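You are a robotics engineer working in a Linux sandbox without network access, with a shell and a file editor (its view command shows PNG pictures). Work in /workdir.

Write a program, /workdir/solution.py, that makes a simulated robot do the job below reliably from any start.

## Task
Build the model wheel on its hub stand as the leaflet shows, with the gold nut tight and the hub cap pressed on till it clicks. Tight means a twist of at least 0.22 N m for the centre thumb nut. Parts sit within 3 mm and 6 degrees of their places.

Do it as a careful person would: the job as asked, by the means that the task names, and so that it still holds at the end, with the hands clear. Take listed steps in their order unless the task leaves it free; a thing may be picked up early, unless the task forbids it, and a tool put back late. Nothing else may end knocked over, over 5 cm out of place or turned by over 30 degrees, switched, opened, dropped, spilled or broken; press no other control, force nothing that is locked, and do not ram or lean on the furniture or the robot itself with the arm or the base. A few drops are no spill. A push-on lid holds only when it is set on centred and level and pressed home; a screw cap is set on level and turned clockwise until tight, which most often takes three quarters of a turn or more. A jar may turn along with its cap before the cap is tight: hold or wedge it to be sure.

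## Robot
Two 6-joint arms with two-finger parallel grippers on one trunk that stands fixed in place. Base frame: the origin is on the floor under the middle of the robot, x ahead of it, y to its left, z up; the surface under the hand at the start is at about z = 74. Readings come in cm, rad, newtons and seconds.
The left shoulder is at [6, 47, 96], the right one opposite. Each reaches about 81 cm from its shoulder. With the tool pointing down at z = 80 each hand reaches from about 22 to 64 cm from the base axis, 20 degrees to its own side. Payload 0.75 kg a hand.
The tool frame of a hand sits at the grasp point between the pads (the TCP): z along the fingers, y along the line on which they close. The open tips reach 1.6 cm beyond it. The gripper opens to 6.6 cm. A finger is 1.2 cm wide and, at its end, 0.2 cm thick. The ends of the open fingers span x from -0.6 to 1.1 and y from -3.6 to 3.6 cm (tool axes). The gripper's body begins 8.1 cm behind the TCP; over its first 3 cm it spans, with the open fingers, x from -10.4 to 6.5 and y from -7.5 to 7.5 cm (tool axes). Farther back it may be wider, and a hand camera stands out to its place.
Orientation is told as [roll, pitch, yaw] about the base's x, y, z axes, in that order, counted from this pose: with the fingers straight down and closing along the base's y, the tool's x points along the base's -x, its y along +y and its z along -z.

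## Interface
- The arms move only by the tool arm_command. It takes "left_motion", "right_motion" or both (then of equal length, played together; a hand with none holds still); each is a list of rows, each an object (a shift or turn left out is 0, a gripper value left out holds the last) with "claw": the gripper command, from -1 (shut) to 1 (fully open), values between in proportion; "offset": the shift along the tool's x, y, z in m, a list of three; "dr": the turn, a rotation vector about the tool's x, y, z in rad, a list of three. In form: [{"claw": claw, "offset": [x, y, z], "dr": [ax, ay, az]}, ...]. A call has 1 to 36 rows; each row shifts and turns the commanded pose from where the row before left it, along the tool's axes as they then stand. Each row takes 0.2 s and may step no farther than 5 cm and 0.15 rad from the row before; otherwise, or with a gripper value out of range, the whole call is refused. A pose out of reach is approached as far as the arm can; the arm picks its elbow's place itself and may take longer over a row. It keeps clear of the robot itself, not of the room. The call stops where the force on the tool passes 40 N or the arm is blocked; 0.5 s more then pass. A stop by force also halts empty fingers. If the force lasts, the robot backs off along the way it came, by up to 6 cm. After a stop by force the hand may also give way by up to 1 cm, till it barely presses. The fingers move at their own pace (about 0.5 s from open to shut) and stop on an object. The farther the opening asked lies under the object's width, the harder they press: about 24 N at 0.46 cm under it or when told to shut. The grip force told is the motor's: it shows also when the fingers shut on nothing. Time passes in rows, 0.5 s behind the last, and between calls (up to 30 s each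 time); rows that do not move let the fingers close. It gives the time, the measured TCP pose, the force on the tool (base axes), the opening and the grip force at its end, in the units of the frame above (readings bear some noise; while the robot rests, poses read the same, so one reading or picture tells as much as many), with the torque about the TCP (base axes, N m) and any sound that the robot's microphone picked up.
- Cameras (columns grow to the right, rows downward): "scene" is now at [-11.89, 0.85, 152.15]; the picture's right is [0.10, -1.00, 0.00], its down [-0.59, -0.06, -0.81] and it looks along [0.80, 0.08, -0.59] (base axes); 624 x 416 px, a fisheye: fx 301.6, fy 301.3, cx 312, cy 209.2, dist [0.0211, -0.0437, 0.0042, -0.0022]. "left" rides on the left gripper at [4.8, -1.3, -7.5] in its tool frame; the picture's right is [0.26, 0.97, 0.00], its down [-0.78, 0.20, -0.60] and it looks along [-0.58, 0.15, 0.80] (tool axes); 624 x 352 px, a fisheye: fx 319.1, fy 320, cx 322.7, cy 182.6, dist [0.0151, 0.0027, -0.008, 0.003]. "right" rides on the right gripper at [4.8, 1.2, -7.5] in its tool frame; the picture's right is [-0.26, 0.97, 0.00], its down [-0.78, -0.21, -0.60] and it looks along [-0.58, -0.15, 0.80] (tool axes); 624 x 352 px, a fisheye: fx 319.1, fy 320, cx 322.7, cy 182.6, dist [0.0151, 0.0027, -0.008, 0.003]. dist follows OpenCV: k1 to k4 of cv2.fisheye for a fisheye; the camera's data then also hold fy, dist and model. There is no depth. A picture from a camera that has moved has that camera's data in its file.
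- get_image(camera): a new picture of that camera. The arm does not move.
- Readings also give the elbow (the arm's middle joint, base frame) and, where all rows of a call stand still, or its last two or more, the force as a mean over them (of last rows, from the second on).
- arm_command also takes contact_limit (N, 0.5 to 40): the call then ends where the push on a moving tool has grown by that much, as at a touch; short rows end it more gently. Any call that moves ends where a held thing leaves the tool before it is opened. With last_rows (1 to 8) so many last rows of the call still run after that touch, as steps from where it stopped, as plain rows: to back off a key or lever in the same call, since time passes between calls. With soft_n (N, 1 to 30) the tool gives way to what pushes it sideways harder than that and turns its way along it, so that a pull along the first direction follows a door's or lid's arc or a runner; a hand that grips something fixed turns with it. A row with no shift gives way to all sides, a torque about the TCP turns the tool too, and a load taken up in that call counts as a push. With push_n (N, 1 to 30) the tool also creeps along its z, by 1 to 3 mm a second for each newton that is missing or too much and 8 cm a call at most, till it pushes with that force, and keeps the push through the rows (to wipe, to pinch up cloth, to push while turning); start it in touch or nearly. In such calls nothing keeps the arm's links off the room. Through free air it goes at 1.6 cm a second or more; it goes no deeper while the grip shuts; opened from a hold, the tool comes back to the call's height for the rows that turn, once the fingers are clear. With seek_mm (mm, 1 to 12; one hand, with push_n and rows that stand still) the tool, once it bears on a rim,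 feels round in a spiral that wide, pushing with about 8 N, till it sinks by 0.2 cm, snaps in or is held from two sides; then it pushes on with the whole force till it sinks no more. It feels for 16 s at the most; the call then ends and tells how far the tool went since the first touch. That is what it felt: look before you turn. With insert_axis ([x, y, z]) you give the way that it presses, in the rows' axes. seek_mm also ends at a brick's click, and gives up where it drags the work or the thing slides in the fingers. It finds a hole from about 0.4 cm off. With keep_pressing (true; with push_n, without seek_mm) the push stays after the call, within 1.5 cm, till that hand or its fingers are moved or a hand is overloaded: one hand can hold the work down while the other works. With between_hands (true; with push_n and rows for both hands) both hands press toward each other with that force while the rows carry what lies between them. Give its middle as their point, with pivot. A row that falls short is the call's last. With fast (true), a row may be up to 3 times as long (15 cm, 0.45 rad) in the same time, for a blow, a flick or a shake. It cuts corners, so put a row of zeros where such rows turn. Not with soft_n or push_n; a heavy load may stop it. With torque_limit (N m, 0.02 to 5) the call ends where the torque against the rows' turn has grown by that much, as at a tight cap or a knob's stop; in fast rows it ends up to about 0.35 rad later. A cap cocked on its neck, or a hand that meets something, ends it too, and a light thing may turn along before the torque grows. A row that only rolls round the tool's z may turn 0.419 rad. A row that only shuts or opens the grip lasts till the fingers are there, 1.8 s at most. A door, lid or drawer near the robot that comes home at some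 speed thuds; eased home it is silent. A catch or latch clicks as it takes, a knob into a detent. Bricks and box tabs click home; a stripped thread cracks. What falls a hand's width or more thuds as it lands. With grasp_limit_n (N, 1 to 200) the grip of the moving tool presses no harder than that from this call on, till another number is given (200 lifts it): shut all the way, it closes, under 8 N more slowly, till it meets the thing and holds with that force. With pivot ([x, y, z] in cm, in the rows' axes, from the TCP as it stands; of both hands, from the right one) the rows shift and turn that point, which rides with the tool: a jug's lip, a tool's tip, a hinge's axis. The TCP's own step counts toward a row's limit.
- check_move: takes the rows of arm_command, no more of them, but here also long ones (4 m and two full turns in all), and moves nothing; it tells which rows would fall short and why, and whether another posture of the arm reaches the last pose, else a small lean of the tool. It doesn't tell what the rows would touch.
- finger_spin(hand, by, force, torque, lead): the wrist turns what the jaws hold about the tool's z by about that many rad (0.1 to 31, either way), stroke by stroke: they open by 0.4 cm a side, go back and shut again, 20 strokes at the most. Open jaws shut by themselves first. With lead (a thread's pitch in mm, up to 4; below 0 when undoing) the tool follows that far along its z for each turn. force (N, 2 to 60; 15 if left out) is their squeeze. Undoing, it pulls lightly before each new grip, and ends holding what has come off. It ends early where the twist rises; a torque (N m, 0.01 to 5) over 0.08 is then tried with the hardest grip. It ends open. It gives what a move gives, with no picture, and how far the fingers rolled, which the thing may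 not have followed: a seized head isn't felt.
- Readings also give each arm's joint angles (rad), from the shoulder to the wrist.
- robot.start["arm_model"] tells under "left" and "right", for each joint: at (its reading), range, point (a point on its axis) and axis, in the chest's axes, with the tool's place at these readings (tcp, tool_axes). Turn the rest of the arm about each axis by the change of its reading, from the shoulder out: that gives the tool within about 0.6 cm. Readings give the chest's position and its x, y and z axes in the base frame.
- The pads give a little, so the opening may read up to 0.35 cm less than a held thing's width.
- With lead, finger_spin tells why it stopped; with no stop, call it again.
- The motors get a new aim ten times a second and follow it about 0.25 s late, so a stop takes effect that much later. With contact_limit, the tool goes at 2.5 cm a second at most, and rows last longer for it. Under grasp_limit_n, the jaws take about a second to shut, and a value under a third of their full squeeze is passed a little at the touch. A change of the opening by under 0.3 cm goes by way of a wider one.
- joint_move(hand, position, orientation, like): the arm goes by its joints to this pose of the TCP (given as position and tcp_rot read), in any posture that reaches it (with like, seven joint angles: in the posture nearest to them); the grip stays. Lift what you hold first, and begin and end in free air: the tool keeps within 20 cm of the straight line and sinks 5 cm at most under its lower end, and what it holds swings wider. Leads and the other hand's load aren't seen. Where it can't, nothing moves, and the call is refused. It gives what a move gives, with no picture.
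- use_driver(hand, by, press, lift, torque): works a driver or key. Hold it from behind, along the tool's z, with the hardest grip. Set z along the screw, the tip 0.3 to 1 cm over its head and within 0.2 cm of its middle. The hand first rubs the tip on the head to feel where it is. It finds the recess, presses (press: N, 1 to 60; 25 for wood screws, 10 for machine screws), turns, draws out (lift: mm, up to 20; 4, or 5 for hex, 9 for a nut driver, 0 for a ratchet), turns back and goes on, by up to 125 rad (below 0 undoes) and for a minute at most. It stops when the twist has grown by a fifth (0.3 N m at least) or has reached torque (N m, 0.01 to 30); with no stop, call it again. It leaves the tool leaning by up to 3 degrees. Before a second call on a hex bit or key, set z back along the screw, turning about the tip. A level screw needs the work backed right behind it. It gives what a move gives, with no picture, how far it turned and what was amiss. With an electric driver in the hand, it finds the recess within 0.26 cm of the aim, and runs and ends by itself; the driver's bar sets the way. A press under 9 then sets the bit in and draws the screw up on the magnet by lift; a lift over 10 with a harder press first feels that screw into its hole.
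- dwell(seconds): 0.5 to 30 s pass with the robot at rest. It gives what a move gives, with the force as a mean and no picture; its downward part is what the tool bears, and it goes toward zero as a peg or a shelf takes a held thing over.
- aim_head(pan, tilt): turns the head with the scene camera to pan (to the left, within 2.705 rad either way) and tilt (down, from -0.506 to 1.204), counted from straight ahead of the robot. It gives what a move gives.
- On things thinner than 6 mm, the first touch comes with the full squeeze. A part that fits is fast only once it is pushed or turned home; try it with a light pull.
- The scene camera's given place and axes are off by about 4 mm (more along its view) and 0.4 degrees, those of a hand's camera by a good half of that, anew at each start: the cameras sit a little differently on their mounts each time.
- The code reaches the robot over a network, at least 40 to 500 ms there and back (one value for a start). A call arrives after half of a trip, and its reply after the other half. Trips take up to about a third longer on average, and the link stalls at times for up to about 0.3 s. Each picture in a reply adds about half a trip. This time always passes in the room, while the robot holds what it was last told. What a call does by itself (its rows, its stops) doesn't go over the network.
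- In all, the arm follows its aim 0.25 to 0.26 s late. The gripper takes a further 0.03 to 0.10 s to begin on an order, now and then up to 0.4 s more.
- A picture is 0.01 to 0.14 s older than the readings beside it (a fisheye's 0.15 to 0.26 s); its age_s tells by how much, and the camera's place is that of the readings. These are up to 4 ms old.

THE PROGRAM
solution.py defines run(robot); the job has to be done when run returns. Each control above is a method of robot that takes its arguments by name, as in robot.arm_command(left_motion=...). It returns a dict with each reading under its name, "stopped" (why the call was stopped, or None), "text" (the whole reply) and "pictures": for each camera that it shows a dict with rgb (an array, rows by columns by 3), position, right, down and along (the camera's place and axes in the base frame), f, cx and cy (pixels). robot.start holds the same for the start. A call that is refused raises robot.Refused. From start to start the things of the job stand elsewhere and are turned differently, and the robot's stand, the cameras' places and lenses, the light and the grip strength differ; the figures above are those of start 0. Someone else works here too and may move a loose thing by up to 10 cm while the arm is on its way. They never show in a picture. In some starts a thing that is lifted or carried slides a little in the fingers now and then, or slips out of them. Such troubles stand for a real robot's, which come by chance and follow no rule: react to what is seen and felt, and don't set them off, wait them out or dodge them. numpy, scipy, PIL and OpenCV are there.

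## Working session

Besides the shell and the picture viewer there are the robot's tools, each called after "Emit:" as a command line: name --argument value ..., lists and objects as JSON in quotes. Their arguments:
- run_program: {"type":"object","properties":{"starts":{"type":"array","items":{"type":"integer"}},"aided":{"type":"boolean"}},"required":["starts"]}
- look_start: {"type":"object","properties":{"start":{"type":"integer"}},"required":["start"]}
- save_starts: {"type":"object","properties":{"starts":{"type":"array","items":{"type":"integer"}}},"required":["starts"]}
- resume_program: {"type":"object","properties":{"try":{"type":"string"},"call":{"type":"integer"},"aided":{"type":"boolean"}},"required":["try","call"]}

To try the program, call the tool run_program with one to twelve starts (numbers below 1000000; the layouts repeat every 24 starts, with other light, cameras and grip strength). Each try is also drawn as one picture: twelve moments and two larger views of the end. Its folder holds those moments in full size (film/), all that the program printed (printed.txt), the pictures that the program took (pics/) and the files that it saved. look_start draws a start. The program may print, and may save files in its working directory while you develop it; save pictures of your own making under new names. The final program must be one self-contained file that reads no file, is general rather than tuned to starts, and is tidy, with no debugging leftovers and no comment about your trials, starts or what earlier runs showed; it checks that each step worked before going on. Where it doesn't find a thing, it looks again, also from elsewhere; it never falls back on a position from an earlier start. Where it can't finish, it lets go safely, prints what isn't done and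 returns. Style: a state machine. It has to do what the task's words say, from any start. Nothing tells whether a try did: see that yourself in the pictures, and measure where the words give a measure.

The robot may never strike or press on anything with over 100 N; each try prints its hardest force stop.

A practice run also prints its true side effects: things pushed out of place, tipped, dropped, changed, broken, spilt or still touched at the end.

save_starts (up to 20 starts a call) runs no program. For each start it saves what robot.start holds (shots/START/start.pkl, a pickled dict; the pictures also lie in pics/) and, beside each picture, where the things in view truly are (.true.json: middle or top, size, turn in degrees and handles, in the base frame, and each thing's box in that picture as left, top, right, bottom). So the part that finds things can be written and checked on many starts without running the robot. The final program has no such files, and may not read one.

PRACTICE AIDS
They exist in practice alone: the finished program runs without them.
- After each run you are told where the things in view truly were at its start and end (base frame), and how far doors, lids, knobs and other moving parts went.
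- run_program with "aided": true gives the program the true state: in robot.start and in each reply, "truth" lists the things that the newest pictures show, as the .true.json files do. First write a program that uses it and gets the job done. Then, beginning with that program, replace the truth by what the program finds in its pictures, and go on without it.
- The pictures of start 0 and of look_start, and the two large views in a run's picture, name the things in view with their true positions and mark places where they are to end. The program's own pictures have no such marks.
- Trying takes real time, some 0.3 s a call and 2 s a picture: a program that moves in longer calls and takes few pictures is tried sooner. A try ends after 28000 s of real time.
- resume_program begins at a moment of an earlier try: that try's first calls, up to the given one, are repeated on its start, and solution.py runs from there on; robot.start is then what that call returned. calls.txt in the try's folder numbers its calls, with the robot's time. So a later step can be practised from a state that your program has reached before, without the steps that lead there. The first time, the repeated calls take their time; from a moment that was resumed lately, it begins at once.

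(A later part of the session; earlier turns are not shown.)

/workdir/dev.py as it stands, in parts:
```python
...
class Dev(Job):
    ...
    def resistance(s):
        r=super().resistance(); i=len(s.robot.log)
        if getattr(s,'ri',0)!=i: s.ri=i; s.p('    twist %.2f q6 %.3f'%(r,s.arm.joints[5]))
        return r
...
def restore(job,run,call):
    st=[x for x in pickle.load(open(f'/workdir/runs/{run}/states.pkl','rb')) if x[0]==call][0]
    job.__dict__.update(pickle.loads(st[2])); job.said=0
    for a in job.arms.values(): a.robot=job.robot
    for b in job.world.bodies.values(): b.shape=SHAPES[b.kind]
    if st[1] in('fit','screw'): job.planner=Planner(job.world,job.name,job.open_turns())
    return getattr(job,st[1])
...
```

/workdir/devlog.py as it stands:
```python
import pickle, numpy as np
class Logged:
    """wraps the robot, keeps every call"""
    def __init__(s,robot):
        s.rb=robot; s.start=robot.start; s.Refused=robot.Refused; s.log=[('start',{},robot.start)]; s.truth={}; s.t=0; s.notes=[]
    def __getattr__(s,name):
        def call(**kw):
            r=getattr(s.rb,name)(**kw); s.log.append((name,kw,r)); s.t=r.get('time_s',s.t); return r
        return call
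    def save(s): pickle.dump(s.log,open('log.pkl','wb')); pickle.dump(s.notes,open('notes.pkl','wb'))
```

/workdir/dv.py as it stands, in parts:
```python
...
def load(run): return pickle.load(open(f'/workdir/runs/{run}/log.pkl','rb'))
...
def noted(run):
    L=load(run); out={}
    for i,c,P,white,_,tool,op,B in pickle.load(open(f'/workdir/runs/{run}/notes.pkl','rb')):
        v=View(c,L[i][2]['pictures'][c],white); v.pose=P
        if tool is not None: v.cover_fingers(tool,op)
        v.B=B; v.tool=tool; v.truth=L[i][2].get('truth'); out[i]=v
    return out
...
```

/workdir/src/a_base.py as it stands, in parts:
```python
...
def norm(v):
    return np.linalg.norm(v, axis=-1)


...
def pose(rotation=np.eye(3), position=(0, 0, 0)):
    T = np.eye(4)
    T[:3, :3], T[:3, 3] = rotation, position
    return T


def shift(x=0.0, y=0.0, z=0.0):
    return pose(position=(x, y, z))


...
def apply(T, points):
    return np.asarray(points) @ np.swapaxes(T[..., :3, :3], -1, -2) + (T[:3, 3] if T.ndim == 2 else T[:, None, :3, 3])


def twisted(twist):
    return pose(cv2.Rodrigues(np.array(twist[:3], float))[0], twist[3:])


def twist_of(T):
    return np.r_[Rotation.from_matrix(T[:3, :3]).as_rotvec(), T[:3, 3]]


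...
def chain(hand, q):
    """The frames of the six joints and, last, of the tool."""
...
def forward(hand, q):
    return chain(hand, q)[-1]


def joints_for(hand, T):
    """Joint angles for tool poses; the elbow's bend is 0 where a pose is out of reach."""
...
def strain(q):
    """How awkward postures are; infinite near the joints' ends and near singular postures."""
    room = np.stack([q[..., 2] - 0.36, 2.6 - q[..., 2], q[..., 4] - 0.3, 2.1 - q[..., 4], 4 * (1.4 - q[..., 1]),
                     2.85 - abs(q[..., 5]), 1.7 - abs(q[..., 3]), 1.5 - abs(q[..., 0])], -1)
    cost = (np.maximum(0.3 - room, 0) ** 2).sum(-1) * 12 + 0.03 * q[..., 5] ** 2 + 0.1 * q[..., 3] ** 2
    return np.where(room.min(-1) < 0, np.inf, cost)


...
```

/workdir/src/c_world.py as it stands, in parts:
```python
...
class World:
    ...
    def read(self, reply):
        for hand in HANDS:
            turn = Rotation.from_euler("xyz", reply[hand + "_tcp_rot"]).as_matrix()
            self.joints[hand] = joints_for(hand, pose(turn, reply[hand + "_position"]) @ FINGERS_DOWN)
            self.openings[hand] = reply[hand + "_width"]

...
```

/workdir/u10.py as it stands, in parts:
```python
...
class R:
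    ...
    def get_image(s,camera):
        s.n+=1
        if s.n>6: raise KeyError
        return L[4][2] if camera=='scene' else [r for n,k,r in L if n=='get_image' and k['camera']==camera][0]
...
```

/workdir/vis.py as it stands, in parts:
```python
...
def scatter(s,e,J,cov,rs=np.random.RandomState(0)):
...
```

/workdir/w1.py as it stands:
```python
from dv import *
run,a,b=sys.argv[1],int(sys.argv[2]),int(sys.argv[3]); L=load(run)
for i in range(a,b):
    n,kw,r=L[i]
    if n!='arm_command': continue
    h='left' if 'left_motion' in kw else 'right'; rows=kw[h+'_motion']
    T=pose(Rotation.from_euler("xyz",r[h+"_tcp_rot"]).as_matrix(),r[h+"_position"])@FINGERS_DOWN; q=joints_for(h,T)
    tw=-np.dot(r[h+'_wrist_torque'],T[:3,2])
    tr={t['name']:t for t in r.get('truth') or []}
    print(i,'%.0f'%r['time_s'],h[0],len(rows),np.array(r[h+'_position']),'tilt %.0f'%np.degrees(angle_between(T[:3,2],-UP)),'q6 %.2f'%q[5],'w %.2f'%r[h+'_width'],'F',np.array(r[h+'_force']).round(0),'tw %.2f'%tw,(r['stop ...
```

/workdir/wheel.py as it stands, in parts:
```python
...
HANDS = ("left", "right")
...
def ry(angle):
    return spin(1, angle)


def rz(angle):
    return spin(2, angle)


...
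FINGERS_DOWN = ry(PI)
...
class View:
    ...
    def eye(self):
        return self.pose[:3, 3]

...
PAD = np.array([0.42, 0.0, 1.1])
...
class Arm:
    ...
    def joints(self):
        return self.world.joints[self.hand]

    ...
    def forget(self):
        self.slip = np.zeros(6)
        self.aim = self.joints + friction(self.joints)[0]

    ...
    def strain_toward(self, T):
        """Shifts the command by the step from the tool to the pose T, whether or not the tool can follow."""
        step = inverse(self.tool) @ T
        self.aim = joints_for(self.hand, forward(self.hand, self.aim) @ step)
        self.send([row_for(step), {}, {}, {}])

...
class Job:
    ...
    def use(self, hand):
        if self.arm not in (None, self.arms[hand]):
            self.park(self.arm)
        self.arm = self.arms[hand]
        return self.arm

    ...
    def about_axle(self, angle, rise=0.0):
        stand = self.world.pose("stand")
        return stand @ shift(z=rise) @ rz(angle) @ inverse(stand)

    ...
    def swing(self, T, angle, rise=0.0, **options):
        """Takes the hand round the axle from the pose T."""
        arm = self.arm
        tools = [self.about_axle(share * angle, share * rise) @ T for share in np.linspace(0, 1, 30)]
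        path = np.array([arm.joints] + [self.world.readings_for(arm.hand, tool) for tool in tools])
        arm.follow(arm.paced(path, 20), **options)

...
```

```bash
cd /workdir && python3 w1.py 010_start0 284 313; python3 w1.py 010_start11 192 202;  python3 w1.py 010_start8 268 284; grep -h "left the tool" runs/010_start11/dev.txt | head -2 | cut -c1-400; python3 - <<'E'
from dv import *
L=load('010_start11'); print(L[200][2]['text'])
E
```

```text
284 524 l 1 [41.65  0.83 83.35] tilt 21 q6 -1.78 w 3.31 F [-2.  3.  4.] tw -0.04   
285 531 l 27 [41.99  0.9  83.76] tilt 24 q6 1.68 w 3.31 F [-11.  10.  -1.] tw -0.03  {'torque_limit': 0.2} 
286 532 l 2 [41.98  0.91 83.76] tilt 24 q6 1.68 w 3.31 F [ 13. -14.   1.] tw 0.06   
287 534 l 1 [42.07  0.99 83.75] tilt 24 q6 1.68 w 4.41 F [ 5. -4. -1.] tw -0.00   
289 540 l 27 [41.67  0.99 83.37] tilt 21 q6 -1.78 w 4.41 F [-1.  1.  1.] tw 0.01   
291 542 l 4 [41.67  0.87 83.35] tilt 21 q6 -1.78 w 4.41 F [-8. 15. -1.] tw -0.02   
292 544 l 1 [41.65  0.89 83.35] tilt 21 q6 -1.79 w 3.31 F [-4.  8.  2.] tw -0.03   
293 546 l 27 [41.57  1.08 83.33] tilt 21 q6 -1.38 w 3.31 F [-3.  9. -4.] tw -0.14 stopped in row 6 (left hand): the torque {'torque_limit': 0.2} 
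294 548 l 4 [41.6   1.09 83.31] tilt 21 q6 -1.36 w 3.31 F [ 3. -7.  5.] tw 0.22   
295 549 l 4 [41.61  1.11 83.3 ] tilt 21 q6 -1.34 w 3.31 F [ 4. -8.  4.] tw 0.22   
296 551 l 4 [41.62  1.12 83.3 ] tilt 22 q6 -1.31 w 3.31 F [ 3. -6.  3.] tw 0.32   
297 552 l 4 [41.66  1.13 83.28] tilt 21 q6 -1.29 w 3.31 F [ 3. -5.  4.] tw 0.34   
298 554 l 4 [41.67  1.14 83.28] tilt 21 q6 -1.27 w 3.31 F [ 2. -6.  5.] tw 0.26   
299 555 l 4 [41.69  1.14 83.28] tilt 21 q6 -1.24 w 3.31 F [ 1. -5.  6.] tw 0.33   
300 557 l 4 [41.71  1.15 83.28] tilt 21 q6 -1.21 w 3.31 F [ 4. -6.  2.] tw 0.34   
301 558 l 4 [41.71  1.17 83.27] tilt 22 q6 -1.19 w 3.33 F [ 4. -8.  4.] tw 0.33   
302 560 l 4 [41.69  1.17 83.27] tilt 22 q6 -1.17 w 3.34 F [ 5. -9.  2.] tw 0.30   
303 561 l 4 [41.71  1.17 83.25] tilt 22 q6 -1.13 w 3.36 F [ 4. -8.  3.] tw 0.24   
304 562 l 4 [41.74  1.17 83.24] tilt 22 q6 -1.09 w 3.38 F [ 4. -8.  2.] tw 0.20   
305 564 l 4 [41.79  1.17 83.23] tilt 22 q6 -1.05 w 3.38 F [ 4. -7.  3.] tw 0.24   
306 565 l 4 [41.8   1.15 83.22] tilt 21 q6 -1.01 w 3.39 F [ 4. -7.  2.] tw 0.24   
307 567 l 4 [41.83  1.16 83.2 ] tilt 22 q6 -0.97 w 3.40 F [ 6. -7.  2.] tw 0.18   
308 568 l 4 [41.86  1.12 83.21] tilt 22 q6 -0.92 w 3.40 F [ 5. -9.  2.] tw 0.16   
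309 570 l 4 [41.87  1.12 83.19] tilt 22 q6 -0.86 w 3.39 F [ 5. -8.  2.] tw 0.07   
310 571 l 4 [41.89  1.1  83.17] tilt 22 q6 -0.81 w 3.38 F [ 6. -8.  1.] tw 0.07   
311 575 l 19 [40.1  -0.96 83.26] tilt 26 q6 1.32 w 0.00 F [ 10. -12.   1.] tw -0.01 stopped in row 16 (left hand): the held  {'torque_limit': 0.2} 
312 576 l 1 [40.1  -0.96 83.26] tilt 26 q6 1.32 w 0.00 F [ 11. -10.   0.] tw -0.02   
192 329 l 15 [46.7  -4.18 84.7 ] tilt 31 q6 1.03 w 3.30 F [-16.  17.   4.] tw -0.03  {'torque_limit': 0.2} 
193 330 l 2 [46.67 -4.17 84.72] tilt 31 q6 1.04 w 3.30 F [-14.  13.   0.] tw 0.02   
194 331 l 1 [46.71 -4.16 84.72] tilt 31 q6 1.03 w 4.40 F [-2.  2. -1.] tw 0.01   
196 335 l 15 [46.12 -4.38 84.15] tilt 29 q6 -1.04 w 4.40 F [-6.  9.  0.] tw 0.06   
198 337 l 4 [46.36 -4.65 85.29] tilt 29 q6 -1.02 w 4.40 F [-2.  5.  1.] tw 0.06   
199 338 l 1 [46.53 -4.5  85.28] tilt 29 q6 -1.02 w 1.10 F [-3.  5.  2.] tw -0.01   
200 340 l 15 [46.92 -4.37 85.57] tilt 31 q6 -0.58 w 0.00 F [-6.  8. -0.] tw 0.05 stopped in row 5 (left hand): the held t {'torque_limit': 0.2} 
201 340 l 1 [46.93 -4.37 85.58] tilt 31 q6 -0.58 w 0.00 F [-4.  6. -1.] tw 0.08   
268 477 r 4 [41.19  0.74 83.18] tilt 8 q6 -1.13 w 4.40 F [1. 2. 0.] tw -0.01   
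269 478 r 1 [41.25  0.76 83.18] tilt 8 q6 -1.13 w 3.29 F [-2. -1.  0.] tw -0.03   
270 484 r 23 [41.33  0.64 83.12] tilt 7 q6 1.63 w 3.30 F [-12. -17.  -0.] tw 0.03  {'torque_limit': 0.2} 
271 485 r 2 [41.33  0.64 83.13] tilt 7 q6 1.63 w 3.30 F [ 2.  3. -3.] tw -0.02   
272 486 r 1 [41.34  0.65 83.16] tilt 7 q6 1.63 w 4.40 F [-2. -4. -2.] tw 0.01   
274 492 r 27 [41.38  0.93 84.17] tilt 8 q6 -1.61 w 4.40 F [-10. -11.   0.] tw 0.02   
276 494 r 4 [41.19  0.73 83.46] tilt 8 q6 -1.61 w 4.40 F [ 8. 10. -3.] tw 0.01   
277 495 r 1 [41.2   0.73 83.49] tilt 7 q6 -1.61 w 3.30 F [13. 15. -1.] tw 0.01   
278 500 r 27 [41.39  0.7  83.48] tilt 7 q6 0.65 w 3.30 F [ 0. -1.  1.] tw -0.31 stopped in row 19 (right hand): the torq {'torque_limit': 0.2} 
279 501 r 4 [41.38  0.7  83.49] tilt 8 q6 0.67 w 3.30 F [ 8. 10.  4.] tw 0.33   
280 502 r 4 [41.36  0.69 83.49] tilt 8 q6 0.68 w 3.30 F [-4. -7.  1.] tw 0.36   
281 504 r 4 [41.36  0.7  83.49] tilt 7 q6 0.71 w 3.30 F [ 1.  0. -0.] tw 0.30   
282 505 r 4 [41.36  0.69 83.49] tilt 8 q6 0.73 w 3.30 F [-3. -6. -0.] tw 0.42   
283 507 r 1 [41.37  0.72 83.69] tilt 7 q6 0.77 w 4.10 F [-6. -9. -1.] tw -0.01   
200 340 !! screw: the left arm stopped: stopped in row 5 (left hand): the held thing left the tool; the commanded pose is now the measured one
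   #200 stopped in row 5 (left hand): the held thing left the tool; the commanded pose is now the measured one
time_s: 339.6
left_position: [46.92, -4.37, 85.57]
left_tcp_rot: [-0.075, -0.542, -0.471]
left_force: [-5.5, 7.6, -0.5]
left_wrist_torque: [-0.19, -0.03, -0.02]
left_width: 0.0
left_finger_force: 25.9
left_joint angles: [0.949, 0.876, 0.0, 0.963, -0.239, 0.794, 0.579]
left_elbow: [21.6, 25.19, 110.61]
right_position: [32.19, -47.01, 108.22]
right_tcp_rot: [0.042, 0.026, -0.016]
right_force: [-0.2, 0.3, -0.2]
right_wrist_torque: [-0.01, -0.01, 0.01]
right_width: 6.6
right_finger_force: 0.0
right_joint angles: [-0.033, -0.302, 0.0, 1.813, 0.042, 1.656, -0.014]
right_elbow: [2.81, -46.89, 126.4]
left joints allow a turn about the tool's z of: [3.665, -2.443]
chest position: [-0.01, 0.01, 95.99]
chest axes: [[1.0, 0.0, 0.0], [0.0, 1.0, 0.0], [0.0, 0.0, 1.0]]
head pan, tilt: [0.0, 0.902]
stopped in row 5 (left hand): the held thing left the tool; the commanded pose is now the measured one
```

```bash
cd /workdir && cat > w2.py <<'E'
from dv import *
def tcp(r,h): return pose(Rotation.from_euler("xyz",r[h+"_tcp_rot"]).as_matrix(),r[h+"_position"])@FINGERS_DOWN
def jac(h,q):
    fr=chain(h,q); ax=np.array([T[:3,k] for T,k in zip(fr,(2,1,1,2,1,2))]); o=np.array([T[:3,3] for T in fr])
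    return np.c_[ax,np.cross(ax,(o[6]-o[:6])/100)]
X=[];Y=[];Q=[]
for run in sys.argv[1:]:
    L=load(run); cmd={h:None for h in HANDS}
    for i,(n,kw,r) in enumerate(L):
        if i==0: cmd={h:tcp(r,h) for h in HANDS}; continue
        if n!='arm_command': continue
        h='left' if 'left_motion' in kw else 'right'
        if r['stopped'] or 'push_n' in kw: cmd[h]=None
        if cmd[h] is None: continue
        for row in kw[h+'_motion']: cmd[h]=cmd[h]@twisted(np.r_[row.get('dr',[0,0,0]),100*np.array(row.get('offset',[0,0,0]))])
        q=joints_for(h,tcp(r,h)); X.append(joints_for(h,cmd[h])-q); Y.append(jac(h,q)@np.r_[r[h+'_wrist_torque'],r[h+'_force']]); Q.append(q)
X,Y,Q=map(np.array,(X,Y,Q)); print(len(X))
for j in range(6):
    A=np.c_[X[:,j],np.ones(len(X)),np.sin(Q[:,1])]; c=np.linalg.lstsq(A,Y[:,j],rcond=None)[0]; print(j,c,'res %.3f'%np.std(A@c-Y[:,j]),'sdx %.4f'%X[:,j].std(),'max %.3f'%abs(X[:,j]).max())
print([t for t in L[-2][2].get('truth') or L[-3][2].get('truth') or []][:3])
E
python3 w2.py 010_start8 010_start0 010_start10; python3 - <<'E'
import pickle
L=pickle.load(open('/workdir/runs/010_start8/log.pkl','rb'))
for i in (273,275,286,287,288):
    if L[i][0]=='get_image': print(i,[(t['name'],t['centre'],t['yaw'],t['tilt']) for t in L[i][2]['truth'] if t['name'] in('hub stand','centre thumb nut')])
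E
ls runs/010_start8; tail -5 runs/010_start8/printed.txt
```

```text
739
0 [-22.9    0.06  -0.03] res 0.550 sdx 0.0033 max 0.014
1 [-36.25  -0.35   0.07] res 1.820 sdx 0.0141 max 0.052
2 [-61.99  -2.35   3.8 ] res 2.191 sdx 0.0124 max 0.059
3 [-1.25  0.03 -0.04] res 0.137 sdx 0.0064 max 0.031
4 [-4.2  -1.06  1.61] res 1.753 sdx 0.0087 max 0.037
5 [-1.08  0.01 -0.01] res 0.037 sdx 0.0064 max 0.021
[{'name': 'brake disc', 'centre': [47.1, -3.9, 78.2], 'size': [9.2, 9.2, 1.6], 'yaw': -94.0, 'tilt': 0, 'foot_top_z': [77.4, 79.0]}, {'name': 'brake caliper', 'centre': [43.2, -6.8, 77.6], 'size': [2.5, 2.8, 2.4], 'yaw': -143.0, 'tilt': 0, 'foot_top_z': [76.4, 78.7]}, {'name': 'wheel rim', 'centre': [47.1, -3.8, 78.8], 'size': [15.2, 15.2, 3.6], 'yaw': -162.0, 'tilt': 0, 'foot_top_z': [77.0, 80.6]}]
273 [('centre thumb nut', [41.4, 0.4, 82.0], -112.0, 0), ('hub stand', [41.4, 0.4, 79.4], -90.0, 0)]
275 [('centre thumb nut', [41.4, 0.4, 82.0], -112.0, 0), ('hub stand', [41.4, 0.4, 79.4], -90.0, 0)]
286 [('centre thumb nut', [41.4, 0.4, 81.9], 120.0, 0), ('hub stand', [41.4, 0.4, 79.4], -90.0, 0)]
288 [('centre thumb nut', [41.4, 0.4, 81.9], 120.0, 0), ('hub stand', [41.4, 0.4, 79.4], -90.0, 0)]
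calls.txt
dev.txt
film
film.png
log.pkl
notes.pkl
pics
printed.txt
solution.py
states.pkl
Not done: cap
```

```bash
cd /workdir && cat > x2.py <<'E'
from dev import *
def run(robot):
    rb=Logged(robot); rb.states=[]; st=rb.start; rb.start=load('010_start8')[0][2]
    job=Dev(rb); calls=[(x[0],x[1]) for x in pickle.load(open('/workdir/runs/010_start8/states.pkl','rb'))]
    restore(job,'010_start8',[c for c,n in calls if n=='screw'][0]); w=job.world; arm=job.arm; w.read(st); arm.reply=st; arm.forget()
    # put the axle under the pads
    pad=apply(arm.tool,PAD); S=w.pose('stand'); print('axle',S[:3,3],'pad',pad)
    def report(tag):
        tw=[job.resistance()]
        r=rb.dwell(seconds=0.5); arm.reply=r; w.read(r); tw.append(job.resistance())
        r=rb.get_image(camera=arm.hand); t={t['name']:t for t in r['truth']}; n,s=t.get('centre thumb nut'),t.get('hub stand')
        print(tag,'q6 %.3f lead %.3f tw %.2f %.2f w %.2f'%(arm.joints[5],arm.aim[5]-arm.joints[5],*tw,arm.opening),'F',np.round(arm.reply['right_force']),'T',arm.reply['right_wrist_torque'],'z',arm.reply['right_position'][2],'nut',n and n['yaw'],'stand',s and (s['yaw'],s['centre'][:2]),[l for l in arm.reply['text'].split('\n') if 'heard' in l] or '')
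    try:
        job.swing(shift(z=-0.1)@arm.tool,-2.05,-0.06,touching=True); report('swung')
        for k in range(22):
            arm.strain_toward(job.about_axle(-0.02)@arm.tool); report('fwd')
        for k in range(18):
            arm.strain_toward(job.about_axle(0.02)@arm.tool); report('back')
    except Exception as e: print(traceback.format_exc())
    rb.save()
E
cat > solution.py <<'E'
import sys
sys.path.insert(0,'/workdir')
from x2 import run
E
```

```text
(no output)
```

Emit:
resume_program --try "010_start8" --call 277 --aided true

```text
start 8: the program ran to its end; ended at 605 s after 123 calls; force stops 0; side effects: wm nut is still touched; picture: runs/011_start8/film.png
truly, at the start (base frame, cm): brake disc middle [52.0, 19.0, 76.0], turned -90.0 degrees; brake caliper middle [54.3, -7.2, 76.4], turned -131.0 degrees; wheel rim middle [53.5, -19.5, 77.0], turned -166.0 degrees; model tyre middle [39.0, 31.0, 76.9], turned -90.0 degrees; spacer collar middle [37.8, -14.2, 75.6], turned -137.0 degrees; spoke insert middle [55.3, -35.0, 76.2], turned -129.0 degrees; spoke insert middle [40.0, -24.2, 76.2], turned -30.0 degrees; spoke insert middle [32.6, -32.4, 76.2], turned -157.0 degrees; spoke insert middle [35.7, -43.4, 75.0], turned -77.0 degrees; spoke insert middle [42.3, -36.1, 76.2], turned 62.0 degrees; centre thumb nut middle [31.0, -16.1, 75.8], turned 81.0 degrees; hub cap middle [51.3, 26.8, 76.0], turned -149.0 degrees; hub stand middle [41.5, 0.5, 79.4], turned -90.0 degrees; wheel board middle [43.5, 0.5, 74.6], turned -90.0 degrees; wheel leaflet middle [77.0, 0.4, 87.3], turned -88.0 degrees
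truly, at the end (base frame, cm): brake disc middle [41.3, 0.4, 78.2], turned -125.0 degrees; brake caliper middle [37.3, -2.4, 77.6], turned -145.0 degrees; wheel rim middle [41.3, 0.4, 78.8], turned -164.0 degrees; model tyre middle [41.3, 0.4, 79.1], turned -123.0 degrees; spacer collar middle [41.3, 0.5, 80.8], turned -123.0 degrees; spoke insert middle [55.2, -35.0, 76.2], turned -129.0 degrees; spoke insert middle [40.0, -24.1, 76.2], turned -30.0 degrees; spoke insert middle [32.6, -32.4, 76.2], turned -157.0 degrees; spoke insert middle [35.7, -43.4, 75.0], turned -77.0 degrees; spoke insert middle [42.3, -36.1, 76.2], turned 62.0 degrees; centre thumb nut middle [41.3, 0.4, 81.9], turned 122.0 degrees; hub cap middle [51.3, 26.8, 76.0], turned -149.0 degrees; hub stand middle [41.3, 0.4, 79.4], turned -91.0 degrees; wheel board middle [43.5, 0.5, 74.6], turned -90.0 degrees; wheel leaflet middle [77.0, 0.4, 87.3], turned -88.0 degrees
.0, [41.3, 0.4]) 
fwd q6 0.930 lead 0.052 tw 0.51 0.49 w 3.31 F [ -7. -13.  -0.] T [0.33, -0.05, 0.54] z 83.52 nut 111.0 stand (-91.0, [41.3, 0.4]) 
back q6 0.934 lead 0.027 tw 0.26 0.23 w 3.31 F [ -6. -10.   0.] T [0.38, -0.21, 0.28] z 83.52 nut 111.0 stand (-91.0, [41.3, 0.4]) 
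back q6 0.936 lead 0.004 tw 0.12 0.13 w 3.31 F [-2. -4.  0.] T [0.04, -0.09, 0.14] z 83.52 nut 110.0 stand (-91.0, [41.3, 0.4]) 
back q6 0.930 lead -0.010 tw -0.01 -0.00 w 3.31 F [ 1. -1. -0.] T [-0.13, -0.01, -0.02] z 83.52 nut 111.0 stand (-91.0, [41.3, 0.4]) 
back q6 0.918 lead -0.018 tw -0.09 -0.06 w 3.30 F [5. 6. 3.] T [-0.27, 0.16, -0.09] z 83.51 nut 111.0 stand (-91.0, [41.3, 0.4]) 
back q6 0.901 lead -0.022 tw -0.19 -0.15 w 3.30 F [3. 5. 3.] T [0.02, 0.05, -0.15] z 83.51 nut 111.0 stand (-91.0, [41.3, 0.4]) 
back q6 0.890 lead -0.031 tw -0.26 -0.24 w 3.30 F [2. 2. 0.] T [-0.23, 0.18, -0.27] z 83.52 nut 111.0 stand (-91.0, [41.3, 0.4]) 
back q6 0.872 lead -0.034 tw -0.28 -0.31 w 3.30 F [5. 7. 3.] T [-0.13, 0.19, -0.32] z 83.51 nut 112.0 stand (-91.0, [41.4, 0.4]) 
back q6 0.856 lead -0.039 tw -0.30 -0.31 w 3.30 F [6. 8. 4.] T [-0.19, 0.22, -0.33] z 83.51 nut 112.0 stand (-91.0, [41.4, 0.4]) 
back q6 0.838 lead -0.041 tw -0.33 -0.30 w 3.30 F [5. 8. 4.] T [-0.06, 0.22, -0.3] z 83.51 nut 113.0 stand (-91.0, [41.4, 0.4]) 
back q6 0.812 lead -0.036 tw -0.36 -0.33 w 3.30 F [7. 9. 2.] T [-0.01, 0.17, -0.33] z 83.5 nut 113.0 stand (-91.0, [41.4, 0.4]) 
back q6 0.794 lead -0.039 tw -0.34 -0.30 w 3.30 F [7. 9. 2.] T [-0.04, 0.22, -0.3] z 83.49 nut 114.0 stand (-91.0, [41.4, 0.4]) 
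back q6 0.770 lead -0.036 tw -0.30 -0.27 w 3.30 F [6. 7. 3.] T [-0.03, 0.26, -0.26] z 83.5 nut 115.0 stand (-91.0, [41.3, 0.4]) 
back q6 0.758 lead -0.045 tw -0.32 -0.25 w 3.30 F [4. 6. 0.] T [0.03, 0.16, -0.24] z 83.5 nut 116.0 stand (-91.0, [41.3, 0.4]) 
back q6 0.734 lead -0.042 tw -0.38 -0.34 w 3.30 F [-6. -7.  0.] T [0.06, -0.28, -0.35] z 83.51 nut 117.0 stand (-91.0, [41.3, 0.4]) 
back q6 0.707 lead -0.036 tw -0.35 -0.31 w 3.30 F [ 0. -0.  0.] T [-0.24, -0.14, -0.35] z 83.51 nut 118.0 stand (-91.0, [41.3, 0.4]) 
back q6 0.691 lead -0.041 tw -0.30 -0.33 w 3.30 F [7. 9. 3.] T [-0.02, 0.21, -0.32] z 83.51 nut 119.0 stand (-91.0, [41.3, 0.4]) 
back q6 0.672 lead -0.044 tw -0.40 -0.36 w 3.30 F [-4. -6.  1.] T [0.39, 0.01, -0.32] z 83.52 nut 120.0 stand (-91.0, [41.3, 0.4]) 
back q6 0.636 lead -0.029 tw -0.29 -0.22 w 3.30 F [-1. -1.  0.] T [-0.14, -0.11, -0.24] z 83.52 nut 122.0 stand (-91.0, [41.3, 0.4])
```

```bash
cd /workdir && head -24 runs/011_start8/printed.txt | cut -c1-150
```

```text
axle [41.48  0.28 75.24] pad [41.58  0.13 82.19]
swung q6 0.502 lead 0.021 tw 0.14 0.10 w 3.30 F [ -7. -12.   0.] T [0.32, -0.02, 0.14] z 83.48 nut 131.0 stand (-90.0, [41.4, 0.4]) 
fwd q6 0.523 lead 0.021 tw 0.23 0.18 w 3.30 F [ 2.  2. -0.] T [-0.37, 0.02, 0.14] z 83.48 nut 130.0 stand (-90.0, [41.4, 0.4]) 
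fwd q6 0.547 lead 0.018 tw 0.19 0.12 w 3.30 F [ -7. -10.   1.] T [0.29, -0.1, 0.15] z 83.49 nut 129.0 stand (-90.0, [41.4, 0.4]) 
fwd q6 0.564 lead 0.022 tw 0.22 0.18 w 3.30 F [2. 2. 0.] T [-0.29, 0.04, 0.15] z 83.48 nut 128.0 stand (-90.0, [41.4, 0.4]) 
fwd q6 0.579 lead 0.029 tw 0.23 0.21 w 3.30 F [ 1.  1. -1.] T [-0.28, 0.02, 0.18] z 83.48 nut 127.0 stand (-90.0, [41.4, 0.4]) 
fwd q6 0.600 lead 0.029 tw 0.29 0.21 w 3.30 F [-4. -7. -1.] T [0.0, -0.07, 0.21] z 83.48 nut 126.0 stand (-90.0, [41.4, 0.4]) 
fwd q6 0.626 lead 0.024 tw 0.22 0.21 w 3.30 F [ -7. -11.  -0.] T [0.21, -0.08, 0.23] z 83.49 nut 125.0 stand (-90.0, [41.4, 0.4]) 
fwd q6 0.639 lead 0.031 tw 0.26 0.22 w 3.30 F [-3. -6. -0.] T [-0.06, -0.09, 0.21] z 83.49 nut 124.0 stand (-90.0, [41.4, 0.4]) 
fwd q6 0.658 lead 0.034 tw 0.32 0.28 w 3.30 F [ 0. -1.  0.] T [-0.14, -0.02, 0.26] z 83.49 nut 123.0 stand (-90.0, [41.4, 0.4]) 
fwd q6 0.678 lead 0.035 tw 0.34 0.34 w 3.30 F [ 0. -2.  0.] T [-0.22, 0.03, 0.32] z 83.49 nut 122.0 stand (-90.0, [41.4, 0.4]) 
fwd q6 0.697 lead 0.037 tw 0.41 0.33 w 3.30 F [-0. -1.  0.] T [-0.15, 0.01, 0.31] z 83.49 nut 122.0 stand (-90.0, [41.4, 0.4]) 
fwd q6 0.717 lead 0.038 tw 0.40 0.33 w 3.30 F [-6. -9. -1.] T [-0.09, -0.03, 0.32] z 83.49 nut 120.0 stand (-90.0, [41.4, 0.4]) 
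fwd q6 0.737 lead 0.038 tw 0.44 0.36 w 3.30 F [-6. -9. -1.] T [-0.05, -0.08, 0.35] z 83.49 nut 120.0 stand (-90.0, [41.4, 0.4]) 
fwd q6 0.760 lead 0.036 tw 0.34 0.35 w 3.30 F [ -6. -11.   0.] T [0.17, -0.04, 0.37] z 83.5 nut 119.0 stand (-91.0, [41.4, 0.4]) 
fwd q6 0.777 lead 0.040 tw 0.42 0.36 w 3.30 F [ -6. -11.  -1.] T [-0.02, 0.01, 0.36] z 83.5 nut 118.0 stand (-91.0, [41.4, 0.4]) 
fwd q6 0.793 lead 0.045 tw 0.46 0.39 w 3.30 F [ -8. -10.   0.] T [0.02, 0.03, 0.4] z 83.5 nut 117.0 stand (-91.0, [41.4, 0.4]) 
fwd q6 0.813 lead 0.045 tw 0.47 0.42 w 3.30 F [ -7. -12.  -0.] T [0.41, -0.07, 0.47] z 83.5 nut 116.0 stand (-91.0, [41.4, 0.4]) 
fwd q6 0.835 lead 0.044 tw 0.49 0.41 w 3.30 F [ -6. -12.   1.] T [0.26, -0.12, 0.44] z 83.5 nut 115.0 stand (-91.0, [41.4, 0.4]) 
fwd q6 0.853 lead 0.047 tw 0.47 0.39 w 3.30 F [ -7. -12.   0.] T [0.39, -0.09, 0.44] z 83.5 nut 114.0 stand (-91.0, [41.4, 0.4]) 
fwd q6 0.873 lead 0.047 tw 0.46 0.42 w 3.30 F [ -8. -14.   0.] T [0.39, -0.11, 0.47] z 83.5 nut 113.0 stand (-91.0, [41.3, 0.4]) 
fwd q6 0.898 lead 0.043 tw 0.48 0.40 w 3.31 F [-2. -4. -0.] T [-0.17, 0.12, 0.38] z 83.52 nut 112.0 stand (-91.0, [41.3, 0.4]) 
fwd q6 0.913 lead 0.048 tw 0.52 0.47 w 3.31 F [ -7. -13.  -0.] T [0.37, -0.1, 0.52] z 83.52 nut 112.0 stand (-91.0, [41.3, 0.4]) 
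fwd q6 0.930 lead 0.052 tw 0.51 0.49 w 3.31 F [ -7. -13.  -0.] T [0.33, -0.05, 0.54] z 83.52 nut 111.0 stand (-91.0, [41.3, 0.4]) 
```

```bash
cd /workdir && cat > w3.py <<'E'
from dv import *
run=sys.argv[1]; a,b=int(sys.argv[2]),int(sys.argv[3]); V=noted(run)
for i,v in V.items():
    if a<=i<=b and v.camera!='scene':
        t={t['name']:t for t in v.truth}; n,s=t.get('centre thumb nut'),t.get('hub stand')
        N=v.B['nut'][1] if 'nut' in v.B else None; S=v.B['stand'][1]
        pad=apply(v.tool,PAD)
        print(i,'true nut',n and (n['centre'],n['yaw']),'stand',s and (s['centre'][:2],s['yaw']),'| est stand',S[:2,3],'nut',None if N is None else apply(N,[0,0,.635]),'pad',pad,'seen %.2f'%(v.B['nut'][2] if N is not None else 0))
E
python3 w3.py 010_start0 170 330
```

```text
173 true nut ([63.6, 18.3, 74.6], -162.0) stand ([41.5, 0.5], -90.0) | est stand [41.33  0.26] nut [63.56 17.84 74.72] pad [38.52  2.96 89.25] seen 0.94
175 true nut ([63.6, 18.3, 74.6], -162.0) stand ([41.5, 0.5], -90.0) | est stand [41.33  0.26] nut [63.56 17.84 74.73] pad [58.86 19.72 82.22] seen 0.90
177 true nut ([63.6, 18.3, 74.6], -162.0) stand ([41.5, 0.5], -90.0) | est stand [41.32  0.26] nut [63.56 17.84 74.66] pad [62.41 18.27 78.31] seen 0.83
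183 true nut ([41.6, 0.8, 85.3], -180.0) stand ([41.5, 0.5], -90.0) | est stand [41.31  0.26] nut [41.35  0.56 85.33] pad [41.64  0.3  85.84] seen 0.64
185 true nut ([41.8, 0.6, 84.8], -180.0) stand ([41.5, 0.5], -90.0) | est stand [41.31  0.26] nut [41.57  0.38 84.82] pad [41.86  0.12 85.32] seen 0.64
190 true nut ([41.5, 0.5, 83.0], 180.0) stand ([41.5, 0.5], -90.0) | est stand [41.31  0.26] nut [41.24  0.26 83.04] pad [41.55 -0.03 83.54] seen 0.57
194 true nut ([41.5, 0.5, 82.9], 86.0) stand ([41.5, 0.5], -90.0) | est stand [41.31  0.26] nut [41.33  0.25 82.99] pad [41.2  -0.22 83.54] seen 0.60
196 true nut ([41.5, 0.5, 82.9], 86.0) stand ([41.5, 0.5], -90.0) | est stand [41.31  0.26] nut [41.31  0.25 82.96] pad [41.36  0.12 83.17] seen 0.70
202 true nut ([41.5, 0.5, 82.9], -66.0) stand ([41.5, 0.5], -90.0) | est stand [41.31  0.26] nut [41.32  0.25 82.91] pad [41.25  0.12 83.2 ] seen 0.65
204 true nut ([41.5, 0.5, 82.9], -66.0) stand ([41.5, 0.5], -90.0) | est stand [41.31  0.26] nut [41.3   0.25 82.9 ] pad [41.39  0.18 83.01] seen 0.68
210 true nut ([41.5, 0.6, 82.8], 143.0) stand ([41.5, 0.6], -90.0) | est stand [41.3   0.26] nut [41.32  0.26 82.85] pad [41.52  0.13 83.57] seen 0.66
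212 true nut ([41.5, 0.6, 82.8], 143.0) stand ([41.5, 0.6], -90.0) | est stand [41.3   0.27] nut [41.31  0.25 82.84] pad [41.51  0.1  83.23] seen 0.66
218 true nut ([41.5, 0.6, 82.7], -34.0) stand ([41.5, 0.6], -90.0) | est stand [41.3   0.27] nut [41.31  0.27 82.77] pad [41.22  0.11 83.05] seen 0.65
220 true nut ([41.5, 0.6, 82.7], -34.0) stand ([41.5, 0.6], -90.0) | est stand [41.3   0.27] nut [41.3   0.27 82.75] pad [41.39  0.39 82.82] seen 0.67
226 true nut ([41.5, 0.6, 82.6], 174.0) stand ([41.5, 0.6], -90.0) | est stand [41.3   0.27] nut [41.31  0.27 82.71] pad [41.34  0.18 82.82] seen 0.70
228 true nut ([41.5, 0.6, 82.6], 174.0) stand ([41.5, 0.6], -90.0) | est stand [41.3   0.27] nut [41.3   0.26 82.7 ] pad [41.37  0.06 82.95] seen 0.63
234 true nut ([41.5, 0.6, 82.6], -6.0) stand ([41.5, 0.6], -90.0) | est stand [41.3   0.28] nut [41.31  0.28 82.62] pad [41.17  0.14 83.09] seen 0.67
236 true nut ([41.5, 0.6, 82.6], -6.0) stand ([41.5, 0.6], -90.0) | est stand [41.3   0.28] nut [41.29  0.28 82.61] pad [41.33  0.2  82.79] seen 0.62
241 true nut ([41.5, 0.6, 82.5], 175.0) stand ([41.5, 0.6], -90.0) | est stand [41.3   0.28] nut [41.3   0.29 82.54] pad [41.34  0.24 82.57] seen 0.72
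243 true nut ([41.5, 0.6, 82.5], 175.0) stand ([41.5, 0.6], -90.0) | est stand [41.3   0.28] nut [41.29  0.28 82.53] pad [41.26  0.17 82.78] seen 0.58
249 true nut ([41.5, 0.6, 82.4], -6.0) stand ([41.5, 0.6], -90.0) | est stand [41.3   0.28] nut [41.3   0.29 82.46] pad [41.29  0.45 82.49] seen 0.65
251 true nut ([41.5, 0.6, 82.4], -6.0) stand ([41.5, 0.6], -90.0) | est stand [41.3   0.28] nut [41.28  0.28 82.44] pad [41.24  0.3  82.7 ] seen 0.61
256 true nut ([41.5, 0.6, 82.3], 174.0) stand ([41.5, 0.6], -90.0) | est stand [41.3   0.28] nut [41.3   0.29 82.36] pad [41.2   0.41 82.42] seen 0.64
258 true nut ([41.5, 0.6, 82.3], 174.0) stand ([41.5, 0.6], -90.0) | est stand [41.29  0.28] nut [41.29  0.28 82.36] pad [41.19  0.22 82.55] seen 0.60
264 true nut ([41.5, 0.6, 82.2], -6.0) stand ([41.5, 0.6], -90.0) | est stand [41.29  0.28] nut [41.3   0.29 82.27] pad [41.12  0.3  81.93] seen 0.63
266 true nut ([41.5, 0.6, 82.2], -6.0) stand ([41.5, 0.6], -90.0) | est stand [41.29  0.28] nut [41.29  0.29 82.27] pad [41.29  0.13 82.7 ] seen 0.55
272 true nut ([41.5, 0.6, 82.1], 177.0) stand ([41.5, 0.6], -90.0) | est stand [41.29  0.28] nut [41.3   0.29 82.18] pad [41.32  0.35 82.16] seen 0.64
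274 true nut ([41.5, 0.6, 82.1], 177.0) stand ([41.5, 0.6], -90.0) | est stand [41.29  0.29] nut [41.29  0.29 82.16] pad [41.31  0.28 82.14] seen 0.63
280 true nut ([41.5, 0.6, 82.0], 22.0) stand ([41.5, 0.6], -90.0) | est stand [41.29  0.28] nut [41.3   0.29 82.1 ] pad [41.39  0.1  82.72] seen 0.59
282 true nut ([41.5, 0.6, 82.0], 22.0) stand ([41.5, 0.6], -90.0) | est stand [41.29  0.28] nut [41.29  0.29 82.11] pad [41.27  0.35 82.16] seen 0.56
288 true nut ([41.5, 0.6, 82.0], -158.0) stand ([41.5, 0.6], -90.0) | est stand [41.29  0.28] nut [41.29  0.29 82.03] pad [41.39  0.41 82.26] seen 0.55
290 true nut ([41.5, 0.6, 82.0], -158.0) stand ([41.5, 0.6], -90.0) | est stand [41.29  0.28] nut [41.28  0.29 82.03] pad [41.31  0.34 82.36] seen 0.57
319 true nut ([41.0, 1.2, 81.9], 156.0) stand ([41.0, 1.2], -96.0) | est stand [41.31  0.34] nut [39.07  0.67 83.52] pad [36.04  3.55 91.33] seen 0.06
321 true nut ([41.0, 1.2, 81.9], 156.0) stand ([41.0, 1.2], -96.0) | est stand [41.31  0.34] nut [39.07  0.67 83.52] pad [33.41 -0.37 90.49] seen 0.08
326 true nut ([41.0, 1.2, 81.9], 156.0) stand ([41.0, 1.2], -96.0) | est stand [41.3   0.35] nut None pad [26.52  7.85 91.32] seen 0.00
328 true nut ([41.0, 1.2, 81.9], 156.0) stand ([41.0, 1.2], -96.0) | est stand [41.3   0.35] nut [41.59  2.11 84.51] pad [46.43  7.03 88.63] seen 0.00
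330 true nut ([41.0, 1.2, 81.9], 156.0) stand ([41.0, 1.2], -96.0) | est stand [41.3   0.35] nut [41.59  2.11 84.51] pad [38.63  4.6  92.84] seen 0.09
```

```bash
cd /workdir && python3 w3.py 010_start11 160 225 | sed 's/true nut//; s/  */ /g'; python3 w1.py 010_start11 176 192; python3 w3.py 010_start8 255 280 | sed 's/true nut//; s/  */ /g'
```

```text
163 ([46.6, -4.5, 83.0], 93.0) stand ([46.6, -4.5], -90.0) | est stand [46.65 -4.38] nut [46.65 -4.37 83.01] pad [46.74 -4.57 83.36] seen 0.56
165 ([46.6, -4.5, 83.0], 93.0) stand ([46.6, -4.5], -90.0) | est stand [46.64 -4.37] nut [46.65 -4.37 83. ] pad [46.83 -4.53 83.26] seen 0.63
171 ([46.5, -4.5, 82.9], 5.0) stand ([46.5, -4.5], -90.0) | est stand [46.64 -4.37] nut [46.65 -4.36 82.97] pad [46.77 -4.41 83.4 ] seen 0.59
173 ([46.5, -4.5, 82.9], 5.0) stand ([46.5, -4.5], -90.0) | est stand [46.64 -4.37] nut [46.64 -4.36 82.96] pad [46.81 -4.51 83.12] seen 0.62
179 ([46.5, -4.5, 82.9], -85.0) stand ([46.5, -4.5], -90.0) | est stand [46.64 -4.36] nut [46.64 -4.35 82.94] pad [46.58 -4.42 82.9 ] seen 0.57
181 ([46.5, -4.5, 82.9], -85.0) stand ([46.5, -4.5], -90.0) | est stand [46.63 -4.36] nut [46.63 -4.36 82.92] pad [46.67 -4.42 83.25] seen 0.62
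187 ([46.5, -4.5, 82.8], -177.0) stand ([46.5, -4.5], -90.0) | est stand [46.62 -4.35] nut [46.63 -4.35 82.89] pad [46.8 -4.37 82.88] seen 0.54
189 ([46.5, -4.5, 82.8], -177.0) stand ([46.5, -4.5], -90.0) | est stand [46.62 -4.35] nut [46.62 -4.36 82.86] pad [46.81 -4.43 83.53] seen 0.72
195 ([46.5, -4.4, 82.8], 94.0) stand ([46.5, -4.4], -90.0) | est stand [46.62 -4.34] nut [46.62 -4.34 82.83] pad [46.63 -4.38 83.23] seen 0.64
197 ([46.5, -4.4, 82.8], 94.0) stand ([46.5, -4.4], -90.0) | est stand [46.61 -4.34] nut [46.61 -4.34 82.82] pad [46.64 -4.44 82.98] seen 0.58
208 ([46.5, -4.5, 82.8], 94.0) stand ([46.5, -4.5], -90.0) | est stand [46.58 -4.35] nut [46.51 -4.26 82.99] pad [43.38 0.19 89.39] seen 0.65
210 ([46.5, -4.5, 82.8], 94.0) stand ([46.5, -4.5], -90.0) | est stand [46.58 -4.34] nut [46.55 -4.32 82.91] pad [41.61 -4.19 90.54] seen 0.64
213 ([46.5, -4.5, 82.8], 94.0) stand ([46.5, -4.5], -90.0) | est stand [46.58 -4.34] nut [46.61 -4.34 82.83] pad [46.03 -4.9 85.97] seen 0.60
220 ([46.5, -4.5, 82.7], -1.0) stand ([46.5, -4.5], -90.0) | est stand [46.58 -4.34] nut [46.59 -4.33 82.81] pad [46.59 -4.36 82.94] seen 0.59
222 ([46.5, -4.5, 82.7], -1.0) stand ([46.5, -4.5], -90.0) | est stand [46.59 -4.33] nut [46.6 -4.32 82.81] pad [46.61 -4.34 82.99] seen 0.32
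176 302 l 15 [46.66 -4.31 84.76] tilt 31 q6 1.03 w 3.30 F [-14.  14.   2.] tw -0.09  {'torque_limit': 0.2} 
177 303 l 2 [46.64 -4.3  84.77] tilt 31 q6 1.03 w 3.30 F [-11.   8.  -0.] tw -0.02   
178 304 l 1 [46.65 -4.24 84.4 ] tilt 31 q6 1.03 w 4.40 F [ 12. -11.  -1.] tw 0.02   
180 308 l 15 [46.19 -4.41 84.42] tilt 29 q6 -1.05 w 4.40 F [-8. 13.  1.] tw 0.00   
182 310 l 4 [46.15 -4.24 83.79] tilt 29 q6 -1.05 w 4.40 F [ 4. -7.  1.] tw 0.04   
183 311 l 1 [46.07 -4.33 83.81] tilt 29 q6 -1.05 w 3.30 F [-6. 10. -0.] tw 0.02   
184 316 l 15 [46.7  -4.11 84.07] tilt 30 q6 1.04 w 3.30 F [-18.  18.   3.] tw -0.10  {'torque_limit': 0.2} 
185 317 l 2 [46.66 -4.1  84.09] tilt 30 q6 1.04 w 3.30 F [-13.  13.  -3.] tw -0.02   
186 318 l 1 [46.84 -4.18 84.35] tilt 30 q6 1.03 w 4.40 F [ 8. -8.  0.] tw -0.03   
188 322 l 15 [46.32 -4.39 84.69] tilt 29 q6 -1.02 w 4.40 F [-8. 13.  2.] tw 0.00   
190 323 l 4 [46.17 -4.31 84.4 ] tilt 29 q6 -1.02 w 4.40 F [  9. -17.  -3.] tw 0.05   
191 325 l 1 [46.14 -4.32 84.42] tilt 29 q6 -1.02 w 3.30 F [ 3. -5. -1.] tw 0.02   
258 ([41.5, 0.4, 82.1], -166.0) stand ([41.5, 0.4], -90.0) | est stand [41.48 0.31] nut [41.48 0.31 82.25] pad [41.54 0.28 82.41] seen 0.54
260 ([41.5, 0.4, 82.1], -166.0) stand ([41.5, 0.4], -90.0) | est stand [41.48 0.31] nut [41.49 0.3 82.24] pad [41.5 0.26 82.44] seen 0.45
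265 ([41.5, 0.4, 82.1], 40.0) stand ([41.5, 0.4], -90.0) | est stand [41.48 0.3 ] nut [41.48 0.3 82.18] pad [41.42 0.38 82.38] seen 0.55
267 ([41.5, 0.4, 82.1], 40.0) stand ([41.5, 0.4], -90.0) | est stand [41.48 0.3 ] nut [41.48 0.3 82.17] pad [41.48 0.38 82.48] seen 0.42
273 ([41.4, 0.4, 82.0], -112.0) stand ([41.4, 0.4], -90.0) | est stand [41.48 0.3 ] nut [41.48 0.3 82.1 ] pad [41.43 0.36 81.85] seen 0.53
275 ([41.4, 0.4, 82.0], -112.0) stand ([41.4, 0.4], -90.0) | est stand [41.48 0.3 ] nut [41.48 0.3 82.1 ] pad [41.71 0.43 82.84] seen 0.28
```

```bash
cd /workdir && cat > w4.py <<'E'
from dv import *
phi=np.radians(np.arange(0,720,3))
for sx,sy in ((41.5,.5),(46.5,-4.5),(46.5,-9.5),(46.5,.5),(51.5,.5)):
  for h in HANDS:
    out=[]
    for p in (0,7.5,15,22.5,30,37.5,45,52.5,-7.5,-15,-22.5,-30,-37.5,-45):
        T=shift(sx,sy,82.0)@rz(phi)@ry(np.radians(p))@FINGERS_DOWN@shift(*-PAD); q=joints_for(h,T); st=strain(q)
        ok=(st<1.2)&np.r_[True,abs(np.diff(q,axis=0)).max(1)<0.2]; best=run=0
        for o in ok: run=run+1 if o else 0; best=max(best,run)
        out.append('%g:%.1f'%(p,np.radians(3*best)))
    print(sx,sy,h[0],' '.join(out))
E
python3 w4.py
```

```text
41.5 0.5 l 0:5.6 7.5:1.5 15:1.4 22.5:1.4 30:1.4 37.5:1.3 45:1.2 52.5:1.0 -7.5:3.7 -15:3.4 -22.5:3.2 -30:3.1 -37.5:1.4 -45:1.2
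41.5 0.5 r 0:0.9 7.5:1.3 15:1.3 22.5:1.3 30:1.4 37.5:1.3 45:1.2 52.5:1.0 -7.5:3.0 -15:3.0 -22.5:3.0 -30:3.0 -37.5:1.4 -45:1.2
46.5 -4.5 l 0:0.0 7.5:0.0 15:0.0 22.5:0.5 30:0.7 37.5:0.9 45:0.8 52.5:0.7 -7.5:0.0 -15:0.0 -22.5:1.2 -30:1.7 -37.5:2.0 -45:0.9
46.5 -4.5 r 0:5.6 7.5:1.5 15:1.4 22.5:1.4 30:1.4 37.5:1.3 45:1.2 52.5:1.0 -7.5:3.6 -15:3.2 -22.5:3.1 -30:3.1 -37.5:1.4 -45:1.2
46.5 -9.5 l 0:0.0 7.5:0.0 15:0.0 22.5:0.0 30:0.0 37.5:0.5 45:0.6 52.5:0.6 -7.5:0.0 -15:0.0 -22.5:0.0 -30:0.3 -37.5:1.2 -45:1.5
46.5 -9.5 r 0:5.7 7.5:5.8 15:2.1 22.5:1.8 30:1.7 37.5:1.5 45:1.4 52.5:1.2 -7.5:5.6 -15:4.9 -22.5:4.1 -30:3.8 -37.5:1.6 -45:1.4
46.5 0.5 l 0:0.0 7.5:0.3 15:0.8 22.5:1.0 30:1.2 37.5:1.2 45:1.0 52.5:0.9 -7.5:0.0 -15:2.1 -22.5:2.4 -30:2.5 -37.5:2.6 -45:1.0
46.5 0.5 r 0:0.0 7.5:0.0 15:0.7 22.5:0.9 30:1.0 37.5:1.1 45:1.0 52.5:0.9 -7.5:0.0 -15:1.7 -22.5:2.2 -30:2.4 -37.5:2.5 -45:1.0
51.5 0.5 l 0:0.0 7.5:0.0 15:0.0 22.5:0.6 30:0.8 37.5:0.9 45:0.8 52.5:0.8 -7.5:0.0 -15:0.0 -22.5:1.4 -30:1.8 -37.5:2.0 -45:0.9
51.5 0.5 r 0:0.0 7.5:0.0 15:0.0 22.5:0.5 30:0.7 37.5:0.8 45:0.8 52.5:0.7 -7.5:0.0 -15:0.0 -22.5:1.0 -30:1.7 -37.5:1.9 -45:0.9
```

```bash
cd /workdir && cat > w5.py <<'E'
from dv import *
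def tcp(r,h): return pose(Rotation.from_euler("xyz",r[h+"_tcp_rot"]).as_matrix(),r[h+"_position"])@FINGERS_DOWN
def jac(h,q):
    fr=chain(h,q); ax=np.array([T[:3,k] for T,k in zip(fr,(2,1,1,2,1,2))]); o=np.array([T[:3,3] for T in fr])
    return np.c_[ax,np.cross(ax,(o[6]-o[:6])/100)]
D=[]
for run in ['010_start%d'%s for s in (8,0,6,9,10,11)]:
    L=load(run); prev={}
    for i,(n,kw,r) in enumerate(L):
        if n!='arm_command': continue
        h='left' if 'left_motion' in kw else 'right'
        q=joints_for(h,tcp(r,h)); tau=-jac(h,q)@np.r_[r[h+'_wrist_torque'],r[h+'_force']]
        S=np.eye(4)
        for row in kw[h+'_motion']: S=S@twisted(np.r_[row.get('dr',[0,0,0]),100*np.array(row.get('offset',[0,0,0]))])
        ok=not(r['stopped'] or 'push_n' in kw)
        if h in prev and ok:
            q0,t0=prev[h]; D.append(dict(run=run,i=i,h=h,q0=q0,q=q,t0=t0,t=tau,S=S,rows=len(kw[h+'_motion']),w=r[h+'_width'],ff=r[h+'_finger_force'],z=r[h+'_position'][2],dc=joints_for(h,forward(h,q0)@S)-q0))
        prev[h]=q,tau
pickle.dump(D,open('w5.pkl','wb'))
E
python3 w5.py; cat > w6.py <<'E'
from dv import *
import matplotlib; matplotlib.use('Agg'); import matplotlib.pyplot as P
D=pickle.load(open('w5.pkl','rb')); g=lambda k,E:np.array([d[k] for d in E])
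E=[d for d in D if norm(twist_of(d['S'])[3:])<4 and norm(twist_of(d['S'])[:3])<0.15]
X=g('dc',E)-(g('q',E)-g('q0',E)); Y=g('t',E)-g('t0',E); f,ax=P.subplots(2,6,figsize=(20,8))
for j in range(6):
    k=(X[:,j]@Y[:,j])/(X[:,j]@X[:,j]); print(j,'K %.1f res %.3f'%(k,np.std(Y[:,j]-k*X[:,j]))); ax[0,j].plot(X[:,j]*1000,Y[:,j],'.',ms=2); ax[0,j].grid()
F=[d for d in D if d['ff']<3]
for j in range(6):
    G=[d for d in F if abs(d['q'][j]-d['q0'][j])>0.004 and norm(twist_of(d['S'])[3:])<6]; up=g('q',G)[:,j]>g('q0',G)[:,j]
    ax[1,j].scatter(g('q',G)[:,1],g('t',G)[:,j],c=np.where(up,'r','b'),s=5); ax[1,j].grid()
P.tight_layout(); P.savefig('v/a.png',dpi=80)
E
python3 w6.py
```

```text
Traceback (most recent call last):
  File "/workdir/w6.py", line 2, in <module>
    import matplotlib; matplotlib.use('Agg'); import matplotlib.pyplot as P
    ^^^^^^^^^^^^^^^^^
ModuleNotFoundError: No module named 'matplotlib'
```

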